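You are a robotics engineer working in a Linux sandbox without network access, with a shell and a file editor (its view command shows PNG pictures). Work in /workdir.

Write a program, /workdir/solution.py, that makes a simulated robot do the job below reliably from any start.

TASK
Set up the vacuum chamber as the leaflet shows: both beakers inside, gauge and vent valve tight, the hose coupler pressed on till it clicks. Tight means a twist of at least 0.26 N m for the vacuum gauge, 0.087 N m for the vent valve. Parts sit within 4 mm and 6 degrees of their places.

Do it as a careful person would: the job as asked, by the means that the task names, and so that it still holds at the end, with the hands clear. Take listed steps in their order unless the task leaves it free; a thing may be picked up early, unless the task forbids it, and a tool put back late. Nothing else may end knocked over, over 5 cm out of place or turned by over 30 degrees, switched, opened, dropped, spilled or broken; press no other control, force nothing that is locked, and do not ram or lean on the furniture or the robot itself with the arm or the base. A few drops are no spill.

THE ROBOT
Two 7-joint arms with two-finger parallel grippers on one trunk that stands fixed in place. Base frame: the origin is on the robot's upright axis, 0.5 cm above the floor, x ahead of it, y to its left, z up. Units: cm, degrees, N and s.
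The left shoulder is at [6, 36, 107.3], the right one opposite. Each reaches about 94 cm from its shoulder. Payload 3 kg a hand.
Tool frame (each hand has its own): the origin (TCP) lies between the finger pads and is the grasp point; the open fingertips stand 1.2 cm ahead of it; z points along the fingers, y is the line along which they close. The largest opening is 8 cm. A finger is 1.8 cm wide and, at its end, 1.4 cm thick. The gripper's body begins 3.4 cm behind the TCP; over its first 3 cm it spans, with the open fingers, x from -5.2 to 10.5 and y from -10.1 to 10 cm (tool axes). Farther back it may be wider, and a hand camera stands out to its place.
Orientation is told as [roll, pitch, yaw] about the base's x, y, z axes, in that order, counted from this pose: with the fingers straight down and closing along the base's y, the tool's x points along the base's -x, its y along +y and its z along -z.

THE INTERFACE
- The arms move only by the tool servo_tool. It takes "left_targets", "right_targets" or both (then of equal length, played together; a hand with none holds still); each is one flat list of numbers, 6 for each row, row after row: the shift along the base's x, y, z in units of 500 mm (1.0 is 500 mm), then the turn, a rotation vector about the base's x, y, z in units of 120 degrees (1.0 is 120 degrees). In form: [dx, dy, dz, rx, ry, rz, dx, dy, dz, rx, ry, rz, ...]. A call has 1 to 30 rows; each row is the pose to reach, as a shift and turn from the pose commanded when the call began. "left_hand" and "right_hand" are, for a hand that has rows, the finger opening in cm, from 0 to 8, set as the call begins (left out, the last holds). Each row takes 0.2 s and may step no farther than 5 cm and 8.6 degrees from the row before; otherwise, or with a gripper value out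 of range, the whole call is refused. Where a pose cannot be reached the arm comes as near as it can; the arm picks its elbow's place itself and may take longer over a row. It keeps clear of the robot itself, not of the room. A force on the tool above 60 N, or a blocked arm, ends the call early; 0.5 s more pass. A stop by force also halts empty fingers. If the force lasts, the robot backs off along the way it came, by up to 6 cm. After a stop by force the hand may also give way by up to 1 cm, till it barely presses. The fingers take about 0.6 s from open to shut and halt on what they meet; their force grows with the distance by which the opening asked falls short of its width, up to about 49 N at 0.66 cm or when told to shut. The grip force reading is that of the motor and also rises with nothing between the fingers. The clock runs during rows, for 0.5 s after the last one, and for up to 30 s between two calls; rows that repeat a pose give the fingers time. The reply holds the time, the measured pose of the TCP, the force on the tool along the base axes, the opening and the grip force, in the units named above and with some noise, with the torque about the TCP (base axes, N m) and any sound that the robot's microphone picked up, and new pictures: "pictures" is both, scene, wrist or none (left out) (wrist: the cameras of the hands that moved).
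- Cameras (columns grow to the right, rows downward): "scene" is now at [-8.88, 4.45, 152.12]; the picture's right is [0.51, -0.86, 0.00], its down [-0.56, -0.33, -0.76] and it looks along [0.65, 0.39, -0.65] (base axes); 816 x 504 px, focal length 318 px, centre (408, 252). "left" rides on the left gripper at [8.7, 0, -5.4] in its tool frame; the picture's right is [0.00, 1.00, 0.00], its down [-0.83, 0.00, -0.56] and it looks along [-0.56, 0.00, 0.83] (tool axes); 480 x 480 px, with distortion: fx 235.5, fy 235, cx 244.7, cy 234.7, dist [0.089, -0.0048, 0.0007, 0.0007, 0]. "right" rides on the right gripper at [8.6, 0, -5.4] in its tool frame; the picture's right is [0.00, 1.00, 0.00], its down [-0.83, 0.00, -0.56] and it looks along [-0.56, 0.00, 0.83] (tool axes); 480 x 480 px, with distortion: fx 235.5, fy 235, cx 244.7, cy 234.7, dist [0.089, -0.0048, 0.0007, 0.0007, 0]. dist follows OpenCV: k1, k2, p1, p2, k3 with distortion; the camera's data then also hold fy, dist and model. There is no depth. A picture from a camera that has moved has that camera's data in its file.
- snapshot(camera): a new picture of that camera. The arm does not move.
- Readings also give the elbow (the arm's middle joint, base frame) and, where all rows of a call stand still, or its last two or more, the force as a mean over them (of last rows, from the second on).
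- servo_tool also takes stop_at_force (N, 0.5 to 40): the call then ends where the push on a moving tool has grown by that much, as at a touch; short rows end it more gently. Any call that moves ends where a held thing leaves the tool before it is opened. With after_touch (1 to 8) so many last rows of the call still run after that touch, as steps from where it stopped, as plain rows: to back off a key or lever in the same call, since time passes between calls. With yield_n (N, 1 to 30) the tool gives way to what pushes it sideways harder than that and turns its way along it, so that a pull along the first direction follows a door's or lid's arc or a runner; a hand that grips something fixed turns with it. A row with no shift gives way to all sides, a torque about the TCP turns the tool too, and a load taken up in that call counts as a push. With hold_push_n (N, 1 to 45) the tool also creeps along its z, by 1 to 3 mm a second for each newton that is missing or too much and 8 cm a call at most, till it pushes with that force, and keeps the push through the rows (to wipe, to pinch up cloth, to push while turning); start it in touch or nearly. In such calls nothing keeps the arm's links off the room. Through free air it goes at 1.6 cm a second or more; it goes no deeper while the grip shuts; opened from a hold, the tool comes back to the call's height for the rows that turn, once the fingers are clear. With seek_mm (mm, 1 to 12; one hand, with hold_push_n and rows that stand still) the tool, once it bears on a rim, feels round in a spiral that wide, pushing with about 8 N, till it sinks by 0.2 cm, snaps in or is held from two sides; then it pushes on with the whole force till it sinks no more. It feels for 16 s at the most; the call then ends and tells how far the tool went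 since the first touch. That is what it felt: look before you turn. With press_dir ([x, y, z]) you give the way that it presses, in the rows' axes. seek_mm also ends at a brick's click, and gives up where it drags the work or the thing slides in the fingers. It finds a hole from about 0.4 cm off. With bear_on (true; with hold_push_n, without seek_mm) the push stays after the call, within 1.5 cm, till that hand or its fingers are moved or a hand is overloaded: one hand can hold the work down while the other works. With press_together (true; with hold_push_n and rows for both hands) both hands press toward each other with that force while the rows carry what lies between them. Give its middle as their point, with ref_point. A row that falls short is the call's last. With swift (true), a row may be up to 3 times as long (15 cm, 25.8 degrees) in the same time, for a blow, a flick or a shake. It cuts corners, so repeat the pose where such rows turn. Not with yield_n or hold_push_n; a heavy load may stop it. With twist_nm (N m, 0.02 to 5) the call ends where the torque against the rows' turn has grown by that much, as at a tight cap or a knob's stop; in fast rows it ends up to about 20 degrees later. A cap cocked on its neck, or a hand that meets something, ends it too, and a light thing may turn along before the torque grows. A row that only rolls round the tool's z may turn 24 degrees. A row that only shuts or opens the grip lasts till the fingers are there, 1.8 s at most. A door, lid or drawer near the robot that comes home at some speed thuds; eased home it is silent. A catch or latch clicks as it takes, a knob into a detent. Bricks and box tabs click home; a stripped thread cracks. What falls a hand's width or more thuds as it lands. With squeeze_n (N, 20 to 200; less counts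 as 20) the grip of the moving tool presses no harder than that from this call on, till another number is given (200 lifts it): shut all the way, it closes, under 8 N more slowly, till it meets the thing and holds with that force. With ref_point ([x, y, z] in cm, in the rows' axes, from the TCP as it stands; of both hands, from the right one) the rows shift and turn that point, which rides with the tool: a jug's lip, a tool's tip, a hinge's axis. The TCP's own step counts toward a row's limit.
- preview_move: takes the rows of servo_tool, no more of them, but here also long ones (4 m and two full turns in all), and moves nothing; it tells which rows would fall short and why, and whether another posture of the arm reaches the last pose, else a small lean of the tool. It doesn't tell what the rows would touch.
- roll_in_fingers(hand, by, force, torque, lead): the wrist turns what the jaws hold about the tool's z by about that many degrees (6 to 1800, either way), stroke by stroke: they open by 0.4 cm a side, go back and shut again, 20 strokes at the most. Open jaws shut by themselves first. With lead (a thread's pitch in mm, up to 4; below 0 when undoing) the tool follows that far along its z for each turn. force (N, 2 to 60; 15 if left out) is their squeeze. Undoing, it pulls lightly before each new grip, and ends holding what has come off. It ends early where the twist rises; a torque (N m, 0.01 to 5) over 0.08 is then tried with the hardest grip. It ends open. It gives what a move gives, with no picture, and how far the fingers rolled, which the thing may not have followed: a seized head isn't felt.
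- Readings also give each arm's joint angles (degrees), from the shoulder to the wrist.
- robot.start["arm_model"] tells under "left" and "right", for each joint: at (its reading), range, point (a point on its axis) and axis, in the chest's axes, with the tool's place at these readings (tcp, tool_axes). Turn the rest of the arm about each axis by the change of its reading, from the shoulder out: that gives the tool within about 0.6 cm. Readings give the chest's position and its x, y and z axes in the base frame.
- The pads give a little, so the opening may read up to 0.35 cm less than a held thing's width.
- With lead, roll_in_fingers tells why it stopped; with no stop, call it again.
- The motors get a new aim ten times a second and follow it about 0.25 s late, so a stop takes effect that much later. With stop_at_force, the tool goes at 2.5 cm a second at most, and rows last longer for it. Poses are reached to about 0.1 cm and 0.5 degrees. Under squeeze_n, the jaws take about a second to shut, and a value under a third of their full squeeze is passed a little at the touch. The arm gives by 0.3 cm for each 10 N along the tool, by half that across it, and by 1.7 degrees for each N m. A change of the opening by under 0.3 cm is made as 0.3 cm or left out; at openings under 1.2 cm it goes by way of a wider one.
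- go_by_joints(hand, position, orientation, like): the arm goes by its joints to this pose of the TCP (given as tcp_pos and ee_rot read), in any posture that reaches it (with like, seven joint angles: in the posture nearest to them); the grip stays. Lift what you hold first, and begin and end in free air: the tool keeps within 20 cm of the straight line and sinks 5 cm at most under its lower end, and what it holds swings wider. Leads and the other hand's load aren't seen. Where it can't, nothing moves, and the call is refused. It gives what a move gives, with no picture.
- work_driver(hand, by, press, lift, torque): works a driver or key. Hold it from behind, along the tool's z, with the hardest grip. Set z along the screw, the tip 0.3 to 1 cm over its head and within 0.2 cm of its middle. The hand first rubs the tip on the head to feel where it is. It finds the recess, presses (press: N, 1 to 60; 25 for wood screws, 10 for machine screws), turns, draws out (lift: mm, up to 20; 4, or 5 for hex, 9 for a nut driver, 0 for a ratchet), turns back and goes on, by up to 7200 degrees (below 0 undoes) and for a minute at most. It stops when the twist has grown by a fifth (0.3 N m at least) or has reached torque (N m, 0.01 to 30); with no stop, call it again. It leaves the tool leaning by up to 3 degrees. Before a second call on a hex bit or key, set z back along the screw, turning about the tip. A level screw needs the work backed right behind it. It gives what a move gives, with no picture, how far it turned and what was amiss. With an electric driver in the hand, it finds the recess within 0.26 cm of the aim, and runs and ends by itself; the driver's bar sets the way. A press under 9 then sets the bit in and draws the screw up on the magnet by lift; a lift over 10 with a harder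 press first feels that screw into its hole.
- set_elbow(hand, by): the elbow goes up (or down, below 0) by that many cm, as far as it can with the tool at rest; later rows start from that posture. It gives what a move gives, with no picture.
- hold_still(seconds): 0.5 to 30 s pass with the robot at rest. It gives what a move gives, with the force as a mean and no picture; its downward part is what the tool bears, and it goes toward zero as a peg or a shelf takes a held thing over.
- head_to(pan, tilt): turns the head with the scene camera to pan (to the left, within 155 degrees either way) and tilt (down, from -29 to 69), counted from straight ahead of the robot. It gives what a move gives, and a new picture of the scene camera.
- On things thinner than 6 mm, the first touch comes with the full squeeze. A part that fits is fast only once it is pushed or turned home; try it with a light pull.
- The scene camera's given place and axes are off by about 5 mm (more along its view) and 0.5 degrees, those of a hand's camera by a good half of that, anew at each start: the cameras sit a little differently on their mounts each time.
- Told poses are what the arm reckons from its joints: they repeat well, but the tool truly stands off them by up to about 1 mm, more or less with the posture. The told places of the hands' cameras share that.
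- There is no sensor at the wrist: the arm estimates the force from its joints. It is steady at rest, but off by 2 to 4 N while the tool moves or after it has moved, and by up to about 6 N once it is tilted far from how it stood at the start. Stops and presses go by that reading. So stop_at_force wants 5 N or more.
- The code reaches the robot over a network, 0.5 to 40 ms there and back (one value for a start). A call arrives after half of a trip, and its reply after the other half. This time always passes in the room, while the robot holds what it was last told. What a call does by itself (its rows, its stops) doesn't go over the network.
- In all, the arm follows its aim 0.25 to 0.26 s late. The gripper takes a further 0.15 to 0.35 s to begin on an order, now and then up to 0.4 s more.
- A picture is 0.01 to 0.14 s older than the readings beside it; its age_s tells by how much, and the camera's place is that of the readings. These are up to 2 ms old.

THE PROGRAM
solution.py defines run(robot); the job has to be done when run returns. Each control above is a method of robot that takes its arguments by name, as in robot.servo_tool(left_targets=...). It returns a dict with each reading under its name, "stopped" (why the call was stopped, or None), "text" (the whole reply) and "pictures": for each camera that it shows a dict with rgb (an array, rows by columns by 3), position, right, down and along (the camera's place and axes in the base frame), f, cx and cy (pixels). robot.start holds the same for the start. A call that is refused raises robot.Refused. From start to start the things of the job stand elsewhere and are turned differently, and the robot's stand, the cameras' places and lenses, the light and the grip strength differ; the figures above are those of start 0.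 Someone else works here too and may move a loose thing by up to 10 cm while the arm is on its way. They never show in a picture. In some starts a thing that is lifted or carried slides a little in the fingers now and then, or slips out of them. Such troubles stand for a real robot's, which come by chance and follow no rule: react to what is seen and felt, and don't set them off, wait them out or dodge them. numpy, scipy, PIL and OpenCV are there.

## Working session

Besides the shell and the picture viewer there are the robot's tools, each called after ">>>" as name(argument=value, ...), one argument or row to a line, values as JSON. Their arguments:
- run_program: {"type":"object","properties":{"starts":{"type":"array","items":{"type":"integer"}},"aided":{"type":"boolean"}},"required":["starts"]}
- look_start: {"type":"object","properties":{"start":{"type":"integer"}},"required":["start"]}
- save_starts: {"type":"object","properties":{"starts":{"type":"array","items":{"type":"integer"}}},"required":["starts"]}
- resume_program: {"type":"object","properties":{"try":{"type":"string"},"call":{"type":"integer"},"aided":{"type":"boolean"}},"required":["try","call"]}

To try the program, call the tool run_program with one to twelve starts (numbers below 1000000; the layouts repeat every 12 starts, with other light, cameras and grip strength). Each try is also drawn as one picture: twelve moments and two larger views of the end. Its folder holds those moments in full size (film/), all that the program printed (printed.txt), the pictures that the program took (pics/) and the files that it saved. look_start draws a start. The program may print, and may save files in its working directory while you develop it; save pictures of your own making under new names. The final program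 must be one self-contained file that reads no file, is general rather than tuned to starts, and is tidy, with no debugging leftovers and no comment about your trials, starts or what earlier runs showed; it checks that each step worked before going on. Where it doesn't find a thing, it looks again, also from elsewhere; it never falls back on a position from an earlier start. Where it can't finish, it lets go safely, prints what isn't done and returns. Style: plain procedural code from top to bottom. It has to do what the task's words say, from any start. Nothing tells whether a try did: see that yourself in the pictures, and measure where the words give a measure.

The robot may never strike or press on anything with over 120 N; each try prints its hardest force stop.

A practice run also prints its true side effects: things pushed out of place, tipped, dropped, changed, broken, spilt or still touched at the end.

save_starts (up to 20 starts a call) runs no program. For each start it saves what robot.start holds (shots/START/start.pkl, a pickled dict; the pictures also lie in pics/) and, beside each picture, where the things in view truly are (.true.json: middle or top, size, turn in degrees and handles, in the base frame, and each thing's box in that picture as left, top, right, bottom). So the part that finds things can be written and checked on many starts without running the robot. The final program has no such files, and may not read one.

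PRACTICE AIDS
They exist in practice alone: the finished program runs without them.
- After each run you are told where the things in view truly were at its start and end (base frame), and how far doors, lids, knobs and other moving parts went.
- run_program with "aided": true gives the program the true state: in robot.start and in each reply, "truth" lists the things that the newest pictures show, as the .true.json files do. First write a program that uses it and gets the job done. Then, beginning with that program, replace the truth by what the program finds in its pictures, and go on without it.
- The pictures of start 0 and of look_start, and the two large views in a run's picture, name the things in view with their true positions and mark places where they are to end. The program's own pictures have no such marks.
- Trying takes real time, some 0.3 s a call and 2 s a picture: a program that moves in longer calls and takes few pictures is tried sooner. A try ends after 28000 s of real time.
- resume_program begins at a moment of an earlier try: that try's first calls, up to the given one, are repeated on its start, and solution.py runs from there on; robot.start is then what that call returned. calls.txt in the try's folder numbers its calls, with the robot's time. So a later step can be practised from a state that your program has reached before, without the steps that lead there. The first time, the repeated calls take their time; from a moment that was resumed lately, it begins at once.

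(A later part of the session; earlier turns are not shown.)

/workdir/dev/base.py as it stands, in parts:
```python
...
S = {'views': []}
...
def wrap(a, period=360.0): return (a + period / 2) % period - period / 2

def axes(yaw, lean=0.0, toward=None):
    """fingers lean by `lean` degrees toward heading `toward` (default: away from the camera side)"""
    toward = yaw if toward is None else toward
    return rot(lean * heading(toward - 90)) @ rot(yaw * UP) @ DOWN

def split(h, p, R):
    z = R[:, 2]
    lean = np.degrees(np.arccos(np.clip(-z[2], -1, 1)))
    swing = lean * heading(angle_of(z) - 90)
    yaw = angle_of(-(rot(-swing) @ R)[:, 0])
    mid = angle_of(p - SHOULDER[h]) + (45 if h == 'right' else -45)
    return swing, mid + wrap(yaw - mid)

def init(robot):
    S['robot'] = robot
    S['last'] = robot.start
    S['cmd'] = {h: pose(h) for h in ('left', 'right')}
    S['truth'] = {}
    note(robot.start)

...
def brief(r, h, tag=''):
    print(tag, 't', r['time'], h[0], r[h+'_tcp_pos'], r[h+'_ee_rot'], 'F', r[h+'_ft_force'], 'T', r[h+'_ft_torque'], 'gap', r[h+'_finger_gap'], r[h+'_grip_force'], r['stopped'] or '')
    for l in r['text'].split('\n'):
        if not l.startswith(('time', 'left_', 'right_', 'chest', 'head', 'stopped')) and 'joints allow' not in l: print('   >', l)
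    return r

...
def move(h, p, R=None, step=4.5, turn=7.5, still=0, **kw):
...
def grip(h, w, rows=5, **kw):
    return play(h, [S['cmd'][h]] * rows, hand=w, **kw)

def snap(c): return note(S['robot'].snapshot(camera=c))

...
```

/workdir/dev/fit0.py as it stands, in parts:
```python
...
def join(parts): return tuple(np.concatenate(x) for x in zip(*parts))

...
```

>>> resume_program(
  try="010_start7",
  call=177,
  aided=true,
)

```text
start 7: the program ran to its end; ended at 404 s after 89 calls; force stops 0; side effects: none; picture: runs/015_start7/film.png
truly, at the start (base frame, cm): vacuum pot middle [84.3, 12.4, 79.6], turned 1.0 degrees; cup carrier middle [62.2, 13.6, 78.8], turned 163.0 degrees; silicone beaker middle [82.9, 27.6, 78.3], turned -54.0 degrees; silicone beaker middle [81.4, 48.7, 78.3], turned -37.0 degrees; rim gasket middle [62.6, 40.1, 75.1], turned -77.0 degrees; chamber lid middle [67.0, -13.6, 77.3], turned -84.0 degrees; vacuum gauge middle [71.3, -47.6, 75.4], turned -154.0 degrees; vent valve middle [63.1, -32.9, 75.8], turned 66.0 degrees; hose coupler middle [71.8, -39.8, 78.3], turned -89.0 degrees; fittings holder middle [71.1, -33.0, 76.1], turned -89.0 degrees; leaflet middle [105.9, 27.6, 88.1], turned -88.0 degrees; vacuum hose middle [96.5, -25.4, 75.6]
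truly, at the end (base frame, cm): vacuum pot middle [84.3, 12.4, 79.6], turned 1.0 degrees; cup carrier middle [62.2, 13.6, 78.8], turned 163.0 degrees; silicone beaker middle [82.9, 27.6, 78.3], turned -54.0 degrees; silicone beaker middle [81.4, 48.7, 78.3], turned -37.0 degrees; rim gasket middle [62.6, 40.1, 75.1], turned -77.0 degrees; chamber lid middle [66.7, -13.0, 77.3], turned -153.0 degrees; vacuum gauge middle [66.7, -13.0, 80.8], turned 81.0 degrees; vent valve middle [72.0, -10.3, 79.7], turned 159.0 degrees; hose coupler middle [71.9, -39.8, 78.3], turned -88.0 degrees; fittings holder middle [71.2, -33.1, 76.1], turned -88.0 degrees; vacuum hose middle [96.6, -25.4, 75.6]
-10:0.02/0.2/52 -20:0.03/0.3/62 -30:-0.07/0.1/72 -40:0.00/0.0/81 -50:-0.04/0.0/91 -60:0.12/-0.1/101 -70:0.00/0.3/112 -80:-0.05/0.1/121 -146.0
-72:-0.07/0.4/114 -64:0.07/0.0/105 -56:-0.07/0.2/97 -48:0.07/0.0/89 -40:0.06/0.2/81 -32:-0.03/0.1/73 -24:-0.01/0.5/66 -16:-0.03/0.3/57 -8:0.10/0.3/49 0:-0.11/0.5/41 -148.0
5:0.00/0.4/35 10:-0.17/0.4/30 15:-0.03/0.5/25 20:-0.03/0.2/20 25:-0.06/0.2/15 30:-0.01/0.5/10 35:0.02/0.3/5 40:-0.10/0.5/0 45:0.04/0.4/-5 50:0.02/0.2/-11 55:-0.15/0.3/-16 60:-0.20/0.1/-21 65:-0.06/0.4/-26 70:0.01/0.4/-31 75:-0.05/0.4/-36 80:-0.01/0.3/-41 -151.0
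85:0.06/0.4/-47 90:0.07/0.3/-52 95:0.04/0.2/-57 100:0.09/0.4/-61 105:0.10/0.1/-67 110:0.00/0.2/-71 115:-0.01/0.6/-76 120:-0.06/0.2/-81 125:0.11/0.2/-86 130:0.20/0.0/-91 135:0.14/0.4/-96 140:0.04/0.3/-101 145:0.01/0.2/-106 150:0.04/0.5/-111 155:0.01/0.4/-116 160:-0.01/0.4/-120 -153.0
165:-0.03/0.2/-126 170:-0.05/0.3/-131 175:-0.21/0.5/-135 180:-0.19/0.2/-141 185:-0.05/0.5/-145 190:-0.08/0.5/-150 195:-0.08/0.5/-155 200:-0.01/0.3/-160 205:-0.05/0.5/-165 210:-0.02/0.3/-170 215:-0.03/0.3/-175 220:0.04/0.6/180 225:0.11/0.3/174 230:0.01/0.4/169 235:-0.11/0.3/164 240:-0.10/0.4/159 -153.0
```

```bash
cd /workdir; grep -l -i "crack" runs/*/printed.txt runs/*/calls.txt; grep -i -n "heard" runs/*/printed.txt | cut -c1-150; cat dev/e7.py | cut -c1-260; cat runs/008_start7/printed.txt | tail -n 42 | cut -c1-330; grep -n roll runs/*/calls.txt | cut -c1-250 | head
```

```text
runs/012_start7/printed.txt:37:   > heard: snap
h='right'
def B(r,t=''): return brief(r,h,t)
def tv(n): 
    t=S['truth'][n]; return t['centre'][2],t['yaw']
def run(robot):
    init(robot)
    tot=0; done=False
    yaw=41.3; p=S['cmd'][h][0].copy(); zfree=p[2]
    for k in range(8):
        grip(h,7)
        want=yaw+180*np.floor((195-yaw)/180)
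        p[2]=zfree; move(h,p,axes(want)); grip(h,0,rows=7)
        out=[]; yaw=want
        pre=0.25 if tot<800 else 0.9
        move(h,p-pre*UP,step=.3)
        while yaw>-90 and not done:
            st=30 if tot<800 else 8
            yaw-=st; tot+=st; zfree-=st/360*0.13; p[2]=zfree
            r=move(h,p-pre*UP,axes(yaw))
            out.append('%d:%.2f/%.2f/%.0f/%.1f%s'%(tot,r['right_ft_torque'][2],r['right_tcp_pos'][2],r['right_ft_force'][2],wrap(r['right_ee_rot'][2]-yaw), '' if tot<800 else str((tv('vacuum gauge')[1],tv('chamber lid')[1]))))
            if 'crack' in r['text'] or 'sound' in r['text'] or r['stopped']: B(r)
            if r['right_ft_torque'][2]>0.3: 
                snap(h); out[-1]+=str((tv('vacuum gauge')[1],tv('chamber lid')[1])); S['n']=S.get('n',0)+1
            if S.get('n',0)>8: done=True
        print(' '.join(out)); move(h,p,step=.3); snap(h); print(tv('vacuum gauge'),tv('chamber lid'))
        if done: break
    grip(h,7); move(h,p+10*UP,pictures='wrist')
grip t 116.8 r [71.04, -27.13, 81.43] [0.0, -0.1, 89.7] F [0.5, 0.0, -0.9] T [-0.35, 0.1, -0.04] gap 2.2 64.5 
above t 123.7 r [66.97, -13.59, 84.52] [0.2, 0.0, 149.6] F [1.0, -1.4, -0.2] T [0.14, 0.27, -0.03] gap 2.2 64.2 
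 t 125.8 r [67.0, -13.63, 83.66] [0.1, -0.1, 149.5] F [2.1, -1.6, 0.7] T [0.08, 0.31, 0.03] gap 2.2 63.9 stopped in row 8 (right hand): the force on the tool changed by as much as was asked; the commanded pose now lies on the row's line, as far along as the tool got
in t 125.8 r [67.0, -13.63, 83.66] [0.1, -0.1, 149.5] F [2.1, -1.6, 0.7] T [0.08, 0.31, 0.03] gap 2.2 63.9 stopped in row 8 (right hand): the force on the tool changed by as much as was asked; the commanded pose now lies on the row's line, as far along as the tool got
open t 128.0 r [66.99, -13.57, 83.67] [0.0, -0.1, 149.8] F [2.2, -1.1, 0.9] T [-0.02, 0.39, 0.03] gap 5.0 0.0 
([67.0, -13.6, 81.2], 150.0, 0)
 t 130.5 r [66.99, -13.57, 83.66] [0.0, -0.1, 149.8] F [2.2, -1.1, 0.8] T [-0.02, 0.39, 0.03] gap 5.0 0.1 
([67.0, -13.6, 81.2], 150.0, 0)
grip t 133.1 r [66.99, -13.59, 83.66] [0.1, 0.0, 149.8] F [2.2, -1.8, 0.9] T [-0.04, 0.39, 0.04] gap 2.2 64.2 
turn0.0 t 135.2 r [66.99, -13.57, 83.64] [0.1, -0.1, 104.8] F [2.0, -2.9, 4.5] T [0.16, 0.4, 0.08] gap 2.2 64.2 
turn0.1 t 136.9 r [67.01, -13.57, 83.62] [0.1, -0.2, 59.7] F [2.5, -2.3, 1.8] T [0.12, 0.35, -0.07] gap 2.2 64.4 
 t 138.3 r [67.02, -13.57, 83.61] [0.1, -0.2, 41.3] F [2.1, -2.1, 1.6] T [0.08, 0.34, 0.02] gap 2.2 64.1 stopped in row 3 (right hand): the torque grew by the amount asked; the commanded pose is now the measured one
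turn0.2 t 138.3 r [67.02, -13.57, 83.61] [0.1, -0.2, 41.3] F [2.1, -2.1, 1.6] T [0.08, 0.34, 0.02] gap 2.2 64.1 stopped in row 3 (right hand): the torque grew by the amount asked; the commanded pose is now the measured one
([67.0, -13.6, 81.1], 41.0, 0) ([67.0, -13.6, 77.3], -84.0, 0)
 t 139.9 r [67.02, -13.57, 83.61] [0.1, -0.2, 41.3] F [2.2, -2.5, 1.2] T [0.06, 0.35, 0.02] gap 2.2 64.4 
([67.0, -13.6, 81.1], 41.0, 0) ([67.0, -13.6, 77.3], -84.0, 0)
roll t 202.3 r [66.36, -7.64, 82.06] [0.5, 0.0, 93.5] F [1.2, -1.8, -1.2] T [0.03, 0.4, -0.04] gap 4.44 0.1 
   > fingers rolled: 720.0
   > strokes: 6
([66.4, -7.7, 79.6], 167.0, 0) ([67.0, -13.6, 77.3], -84.0, 0)
roll t 231.7 r [66.39, -7.63, 81.99] [0.1, 0.2, -36.3] F [1.6, -2.3, -3.0] T [-0.18, 0.43, 0.04] gap 4.44 0.0 the twist at the wrist rose to the torque asked for
   > fingers rolled: 322.0
   > strokes: 4
([66.4, -7.6, 79.5], 161.0, 0) ([66.3, -13.6, 77.3], -90.0, 0)
runs/008_start7/calls.txt:75:75 202.3 s roll_in_fingers
runs/008_start7/calls.txt:77:77 231.7 s roll_in_fingers
```

```bash
cd /workdir; sed -n '/^h=/,$p' runs/010_start7/solution.py | cut -c1-260; cat runs/010_start7/printed.txt | cut -c1-900
```

```text
h='right'
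def B(r,t=''): return brief(r,h,t)
def tv(n): 
    t=S['truth'][n]; return t['centre'][2],t['yaw']
def run(robot):
    init(robot)
    tot=0; done=False
    yaw=41.3; p=S['cmd'][h][0].copy(); zfree=p[2]
    for k in range(8):
        grip(h,7)
        want=yaw+180*np.floor((195-yaw)/180)
        p[2]=zfree; move(h,p,axes(want)); grip(h,0,rows=7)
        out=[]; yaw=want
        pre=0.25 if tot<800 else 0.9
        move(h,p-pre*UP,step=.3)
        while yaw>-90 and not done:
            st=30 if tot<800 else 8
            yaw-=st; tot+=st; zfree-=st/360*0.13; p[2]=zfree
            r=move(h,p-pre*UP,axes(yaw))
            out.append('%d:%.2f/%.2f/%.0f/%.1f%s'%(tot,r['right_ft_torque'][2],r['right_tcp_pos'][2],r['right_ft_force'][2],wrap(r['right_ee_rot'][2]-yaw), '' if tot<800 else str((tv('vacuum gauge')[1],tv('chamber lid')[1]))))
            if 'crack' in r['text'] or 'sound' in r['text'] or r['stopped']: B(r)
            if r['right_ft_torque'][2]>0.3: 
                snap(h); out[-1]+=str((tv('vacuum gauge')[1],tv('chamber lid')[1])); S['n']=S.get('n',0)+1
            if S.get('n',0)>8: done=True
        print(' '.join(out)); move(h,p,step=.3); snap(h); print(tv('vacuum gauge'),tv('chamber lid'))
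        if done: break
    grip(h,7); move(h,p+10*UP,pictures='wrist')
30:-0.01/83.47/3/0.2 60:-0.07/83.46/4/0.3 90:0.04/83.44/4/0.3 120:0.05/83.39/3/0.1 150:-0.04/83.36/4/0.4
(81.1, -108.0) (77.3, -84.0)
180:0.09/83.52/6/0.0 210:-0.06/83.52/6/0.2 240:-0.02/83.50/6/0.0 270:-0.12/83.49/6/0.3 300:0.03/83.48/6/0.2 330:-0.05/83.45/8/0.1
(81.0, 71.0) (77.3, -84.0)
360:0.20/83.33/5/0.2 390:-0.04/83.33/3/0.3 420:0.02/83.31/4/0.2 450:0.09/83.33/4/0.1 480:-0.20/83.29/2/0.3 510:-0.14/83.27/3/0.2
(81.0, -109.0) (77.3, -84.0)
540:0.02/83.35/5/0.3 570:0.12/83.31/7/0.1 600:-0.07/83.32/6/0.1 630:-0.18/83.31/3/0.3 660:0.03/83.27/4/0.5 690:-0.06/83.27/3/0.3
(80.9, 72.0) (77.3, -83.0)
720:0.23/83.26/6/0.1 750:0.11/83.26/5/0.3 780:-0.02/83.23/3/0.5 810:-0.03/83.23/2/0.2(-49.0, -80.0) 818:0.15/83.22/2/0.4(-56.0, -80.0) 826:0.20/83.22/2/0.4(-64.0, -80.0) 834:0.18/83.20/2/0.3(-72.0, -80.0) 842:0.06/83.19/1/0.4(-80.0, -80.0) 850:0.00/83.19/1/0.1(-89.0, -80.0) 858:0.03/83.21/1/0.2(-96.0, -80.0)
(80.8, -97.0) (77.3, -80.0)
866:0.03/83.25/18/0.2(-105.0, -77.0) 874:0.00/83.23/17/0.4(-112.0, -77.0) 882:-0.17/83.23/18/0.3(-120.0, -77.0) 890:-0.14/83.23/19/0.4(-128.0, -77.0) 898:-0.02/83.22/19/0.2(-136.0, -77.0) 906:0.11/83.22/18/0.2(-145.0, -77.0) 914:-0.09/83.21/18/0.3(-152.0, -77.0) 922:-0.15/83.22/19/0.3(-160.0, -77.0) 930:-0.02/83.21/19/0.3(-168.0, -77.0) 938:0.00/83.20/19/0.3(-176.0, -77.0) 946:0.03/83.20/18/0.7(176.0, -77.0) 954:0.16/83.18/18/0.7(168.0, -77.0) 962:0.09/83.18/16/0.9(160.0, -78.0) 970:0.45/83.19/15/1.4(153.0, -81.0)(153.0, -81.0) 978:0.61/83.19/12/1.4(145.0, -89.0)(145.0, -89.0) 986:0.74/83.16/12/1.5(138.0, -96.0)(138.0, -96.0) 994:0.73/83.05/12/1.3(129.0, -105.0)(129.0, -105.0) 1002:0.59/83.00/12/1.7(122.0, -112.0)(122.0, -112.0) 1010:0.71/82.96/11/1.5(114.0, -120.0)(114.0, -120.0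) 1018:0.51/82.91/11/1.4(105.0, -129.0)(105.0, -129.0) 1026:0.56/82.87/10/1.4(97.0, -137.0)(97.0, -137.0) 1034
(81.2, 87.0) (77.7, -146.0)
```

```bash
cd /workdir; python3 - <<'EOF'
import pickle,glob,json
for f in ['008','009','010']:
    print(f, open(f'runs/{f}_start7/calls.txt').read().count('\n'), [l for l in open(f'runs/{f}_start7/calls.txt') if 'roll' in l])
V=pickle.load(open('runs/008_start7/views.pkl','rb'))
for v in V:
    t={x['name']:x for x in v['truth'] or []}
    print(v['cam'],[(t[n]['centre'],t[n]['yaw'],t[n]['tilt']) for n in ('vent valve','chamber lid') if n in t])
EOF
sed -n '/^h=/,$p' runs/008_start7/solution.py | cut -c1-240; sed -n 68,80p runs/010_start7/calls.txt; sed -n 68,80p runs/008_start7/calls.txt
```

```text
008 78 ['75 202.3 s roll_in_fingers\n', '77 231.7 s roll_in_fingers\n']
009 203 []
010 177 []
right [([66.4, -7.6, 79.8], 165.0, 0), ([67.0, -13.6, 77.3], -84.0, 0)]
right [([66.4, -7.6, 79.8], 165.0, 0), ([67.0, -13.6, 77.3], -84.0, 0)]
right [([66.4, -7.6, 79.8], 165.0, 0), ([67.0, -13.6, 77.3], -84.0, 0)]
right [([66.4, -7.6, 79.8], 165.0, 0), ([67.0, -13.6, 77.3], -84.0, 0)]
right [([66.4, -7.6, 79.8], 165.0, 0), ([67.0, -13.6, 77.3], -84.0, 0)]
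right [([66.4, -7.6, 79.8], 165.0, 0), ([67.0, -13.6, 77.3], -84.0, 0)]
right [([66.3, -7.7, 79.8], 165.0, 0), ([67.0, -13.6, 77.3], -84.0, 0)]
right [([66.3, -7.7, 79.8], 165.0, 0), ([67.0, -13.6, 77.3], -84.0, 0)]
right [([66.3, -7.7, 79.8], 165.0, 0), ([67.0, -13.6, 77.3], -84.0, 0)]
right [([66.4, -7.6, 79.8], 165.0, 0), ([67.0, -13.6, 77.3], -84.0, 0)]
right [([66.4, -7.6, 79.8], 165.0, 0), ([67.0, -13.6, 77.3], -84.0, 0)]
right [([66.4, -7.6, 79.8], 165.0, 0), ([67.0, -13.6, 77.3], -84.0, 0)]
right [([66.4, -7.7, 79.6], 167.0, 0), ([67.0, -13.6, 77.3], -84.0, 0)]
right [([66.4, -7.6, 79.5], 161.0, 0), ([66.3, -13.6, 77.3], -90.0, 0)]
h='right'
def B(r,t=''): return brief(r,h,t)
def tv(n): 
    t=S['truth'][n]; return t['centre'],t['yaw'],t['tilt']
def run(robot):
    init(robot)
    # gauge from the holder to the middle port, own strokes
    g=np.array([71.0,-27.1,81.4])
    move(h,g+12*UP,axes(90),hand=5); move(h,g,step=2,still=2,pictures='wrist'); B(grip(h,0,rows=7,pictures='wrist'),'grip')
    move(h,g+12*UP,step=1,pictures='wrist')
    port=np.array([66.94,-13.535,78.07]); L=81.4-75.35
    move(h,port+(L+4)*UP,axes(150),pictures='wrist'); B(move(h,port+(L+.4)*UP,step=1,still=2,pictures='wrist'),'above')
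    B(move(h,port+(L-1.2)*UP,step=.2,stop_at_force=6,pictures='wrist'),'in')
    B(grip(h,5,pictures='wrist'),'open'); print(tv('vacuum gauge'))
    B(robot.hold_still(seconds=2)); snap(h); print(tv('vacuum gauge'))
    B(grip(h,0,rows=7),'grip')
    for k in range(7):
        for j in range(4):
            p,R=S['cmd'][h]
            r=B(play(h,[(p,rot([0,0,-7.5*i])@R) for i in range(1,7)],hold_push_n=5,twist_nm=0.2),'turn%d.%d'%(k,j))
            if r['stopped']: break
        snap(h); print(tv('vacuum gauge'),tv('chamber lid'))
        if r['stopped']: break
        grip(h,7); p,R=S['cmd'][h]
        move(h,p,rot([0,0,179.9])@R); B(grip(h,0,rows=7),'grip')
    B(robot.hold_still(seconds=1))
    grip(h,7); move(h,S['cmd'][h][0]+12*UP,pictures='wrist');print(tv('vacuum gauge'),tv('chamber lid'))
    # valve with roll_in_fingers
    v=np.array([66.38,-7.56,82.3])
    move(h,v+10*UP,axes(95),hand=4); move(h,v,step=1,still=2,pictures='wrist')
    for k in range(2):
        r=B(note(robot.roll_in_fingers(hand=h,by=720,force=15,torque=0.12,lead=1.0)),'roll')
        snap(h); print(tv('vent valve'),tv('chamber lid'))
    dump()
68 138.3 s servo_tool
69 138.4 s snapshot
70 140.0 s hold_still
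71 142.6 s servo_tool
72 143.9 s servo_tool
73 146.6 s servo_tool
74 147.4 s servo_tool
75 148.9 s servo_tool
76 150.4 s servo_tool
77 151.8 s servo_tool
78 153.1 s servo_tool
79 154.4 s servo_tool
80 155.9 s servo_tool
68 138.3 s servo_tool
69 138.4 s snapshot
70 139.9 s hold_still
71 142.0 s servo_tool
72 143.2 s servo_tool
73 145.3 s servo_tool
74 148.2 s servo_tool
75 202.3 s roll_in_fingers
76 202.3 s snapshot
77 231.7 s roll_in_fingers
78 231.8 s snapshot
```

```bash
cd /workdir/dev; cat > e11.py <<'EOF'
h='right'
def B(r,t=''): return brief(r,h,t)
def sweep(v,y0,steps,d,base,name):
    out=[]
    for i in range(steps):
        y=y0+d*(i+1)
        r=move(h,v,axes(y),still=1)
        out.append('%d:%.2f/%.1f/%d/%d'%(base-d*(i+1),r['right_ft_torque'][2],wrap(r['right_ee_rot'][2]-y),S['truth'][name]['yaw'],S['truth']['chamber lid']['yaw'])+(' HEARD '+r['text'].split('heard')[1][:20] if 'heard' in r['text'] else ''))
    print(' '.join(out))
def run(robot):
    init(robot)
    v=np.array([66.38,-7.62,81.9]); snap(h)
    base=0
    for k,(n,d) in enumerate([(2,-50),(2,-50),(20,-5),(33,-3),(25,-4)]):
        move(h,v,axes(146)); grip(h,0,rows=8,squeeze_n=200); w=v-[0,0,.4 if k<2 else 1.6]; move(h,w,step=.3,still=2)
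        sweep(w,146,n,d,base,'vent valve'); base-=n*d
        B(move(h,v,step=.4,still=1)); grip(h,3.9)
    move(h,v+[0,0,12])
EOF
cat base.py e11.py > ../solution.py
```

```text
(no output)
```

>>> resume_program(
  try="008_start7",
  call=75,
  aided=true,
)

```text
start 7: the program ran to its end; ended at 342 s after 109 calls; force stops 0; side effects: none; picture: runs/016_start7/film.png
truly, at the start (base frame, cm): vacuum pot middle [84.3, 12.4, 79.6], turned 1.0 degrees; cup carrier middle [62.2, 13.6, 78.8], turned 163.0 degrees; silicone beaker middle [82.9, 27.6, 78.3], turned -54.0 degrees; silicone beaker middle [81.4, 48.7, 78.3], turned -37.0 degrees; rim gasket middle [62.6, 40.1, 75.1], turned -77.0 degrees; chamber lid middle [67.0, -13.6, 77.3], turned -84.0 degrees; vacuum gauge middle [71.3, -47.6, 75.4], turned -154.0 degrees; vent valve middle [63.1, -32.9, 75.8], turned 66.0 degrees; hose coupler middle [71.8, -39.8, 78.3], turned -89.0 degrees; fittings holder middle [71.1, -33.0, 76.1], turned -89.0 degrees; leaflet middle [105.9, 27.6, 88.1], turned -88.0 degrees; vacuum hose middle [96.5, -25.4, 75.6]
truly, at the end (base frame, cm): vacuum pot middle [84.3, 12.4, 79.6], turned 1.0 degrees; cup carrier middle [62.2, 13.6, 78.8], turned 163.0 degrees; silicone beaker middle [82.9, 27.6, 78.3], turned -54.0 degrees; silicone beaker middle [81.4, 48.7, 78.3], turned -37.0 degrees; rim gasket middle [62.6, 40.1, 75.1], turned -77.0 degrees; chamber lid middle [63.4, -12.2, 77.3], turned -124.0 degrees; vacuum gauge middle [63.4, -12.2, 81.1], turned -30.0 degrees; vent valve middle [66.7, -7.3, 79.5], turned 126.0 degrees; hose coupler middle [71.9, -39.8, 78.3], turned -88.0 degrees; fittings holder middle [71.2, -33.1,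 76.1], turned -88.0 degrees; vacuum hose middle [96.6, -25.4, 75.6]
50:-0.09/0.1/115/-85 100:-0.01/0.4/65/-85
 t 215.8 r [66.3, -7.57, 81.88] [-0.1, 0.2, 46.4] F [2.6, 0.6, 0.1] T [-0.02, 0.39, 0.0] gap 2.8 64.1 
150:-0.10/0.2/14/-85 200:-0.22/0.2/-36/-85
 t 230.1 r [66.37, -7.59, 81.89] [0.0, 0.3, 46.2] F [-1.5, -2.0, 1.2] T [-0.01, 0.23, -0.2] gap 2.84 63.6 
205:-0.15/0.0/-42/-85 210:-0.13/0.0/-47/-85 215:-0.16/0.3/-52/-85 220:-0.18/0.3/-57/-85 225:-0.11/0.0/-62/-85 230:-0.02/0.4/-67/-85 235:0.00/0.0/-72/-85 240:0.02/0.1/-77/-85 245:0.03/0.1/-82/-85 250:0.01/0.2/-87/-85 255:0.00/0.3/-92/-85 260:-0.03/0.0/-98/-85 265:0.09/0.2/-103/-85 270:0.09/0.3/-108/-85 275:0.08/0.2/-113/-85 280:0.16/0.0/-118/-85 285:0.11/0.3/-123/-85 290:0.07/0.1/-128/-85 295:-0.12/0.0/-134/-85 300:-0.13/0.2/-139/-85
 t 260.2 r [66.36, -7.64, 81.77] [0.0, 0.0, 46.2] F [-0.2, -1.3, 1.3] T [-0.02, 0.17, -0.18] gap 2.84 63.6 
303:-0.02/0.1/-142/-85 306:-0.08/0.0/-145/-85 309:-0.01/0.1/-148/-85 312:-0.03/0.3/-151/-85 315:-0.06/0.2/-154/-85 318:-0.02/0.1/-157/-85 321:0.00/0.2/-160/-85 324:0.04/0.2/-163/-85 327:0.13/0.0/-166/-85 330:-0.05/0.1/-169/-85 333:-0.11/0.1/-172/-85 336:-0.03/0.0/-175/-85 339:-0.07/0.2/-178/-85 342:-0.06/0.4/180/-85 345:-0.01/0.4/177/-85 348:0.02/0.4/174/-85 351:0.11/0.2/170/-85 354:0.17/0.5/168/-85 357:0.05/0.5/165/-85 360:0.37/0.9/163/-86 363:0.54/1.4/162/-87 366:0.60/1.5/160/-89 369:0.85/1.8/159/-91 372:0.42/1.4/159/-91 375:0.46/1.2/159/-91 378:0.36/1.3/159/-91 381:0.33/1.0/158/-91 384:0.27/0.9/158/-91 387:0.28/1.1/158/-91 390:0.20/0.9/158/-91 393:0.45/1.5/158/-91 396:0.53/1.1/156/-93 399:0.63/1.4/155/-95
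 t 303.1 r [66.39, -7.61, 81.93] [0.0, -0.4, 46.9] F [0.1, -2.4, -2.7] T [0.44, 0.2, -0.1] gap 2.8 64.1 
403:0.26/0.3/154/-96 407:0.63/0.8/153/-96 411:0.77/1.3/152/-97 415:0.73/1.3/150/-99 419:1.01/1.7/148/-101 423:0.87/1.7/148/-101 427:0.84/1.6/147/-102 431:0.64/1.0/147/-102 435:0.46/0.9/147/-102 439:0.21/0.5/147/-102 443:0.46/0.8/147/-102 447:0.44/1.1/143/-106 451:0.60/1.5/141/-108 455:0.72/1.3/138/-111 459:0.86/1.7/136/-113 463:0.94/1.8/134/-116 467:0.81/1.9/131/-118 471:0.71/1.5/131/-118 475:0.60/1.5/131/-118 479:0.43/1.1/131/-118 483:0.25/0.9/131/-118 487:0.20/0.7/131/-118 491:0.51/1.7/131/-118 495:0.78/2.1/130/-119 499:1.05/2.3/128/-121
 t 338.5 r [66.41, -7.54, 81.93] [0.0, -0.2, 46.2] F [3.3, 0.7, 0.5] T [0.09, 0.42, -0.14] gap 2.8 63.5
```

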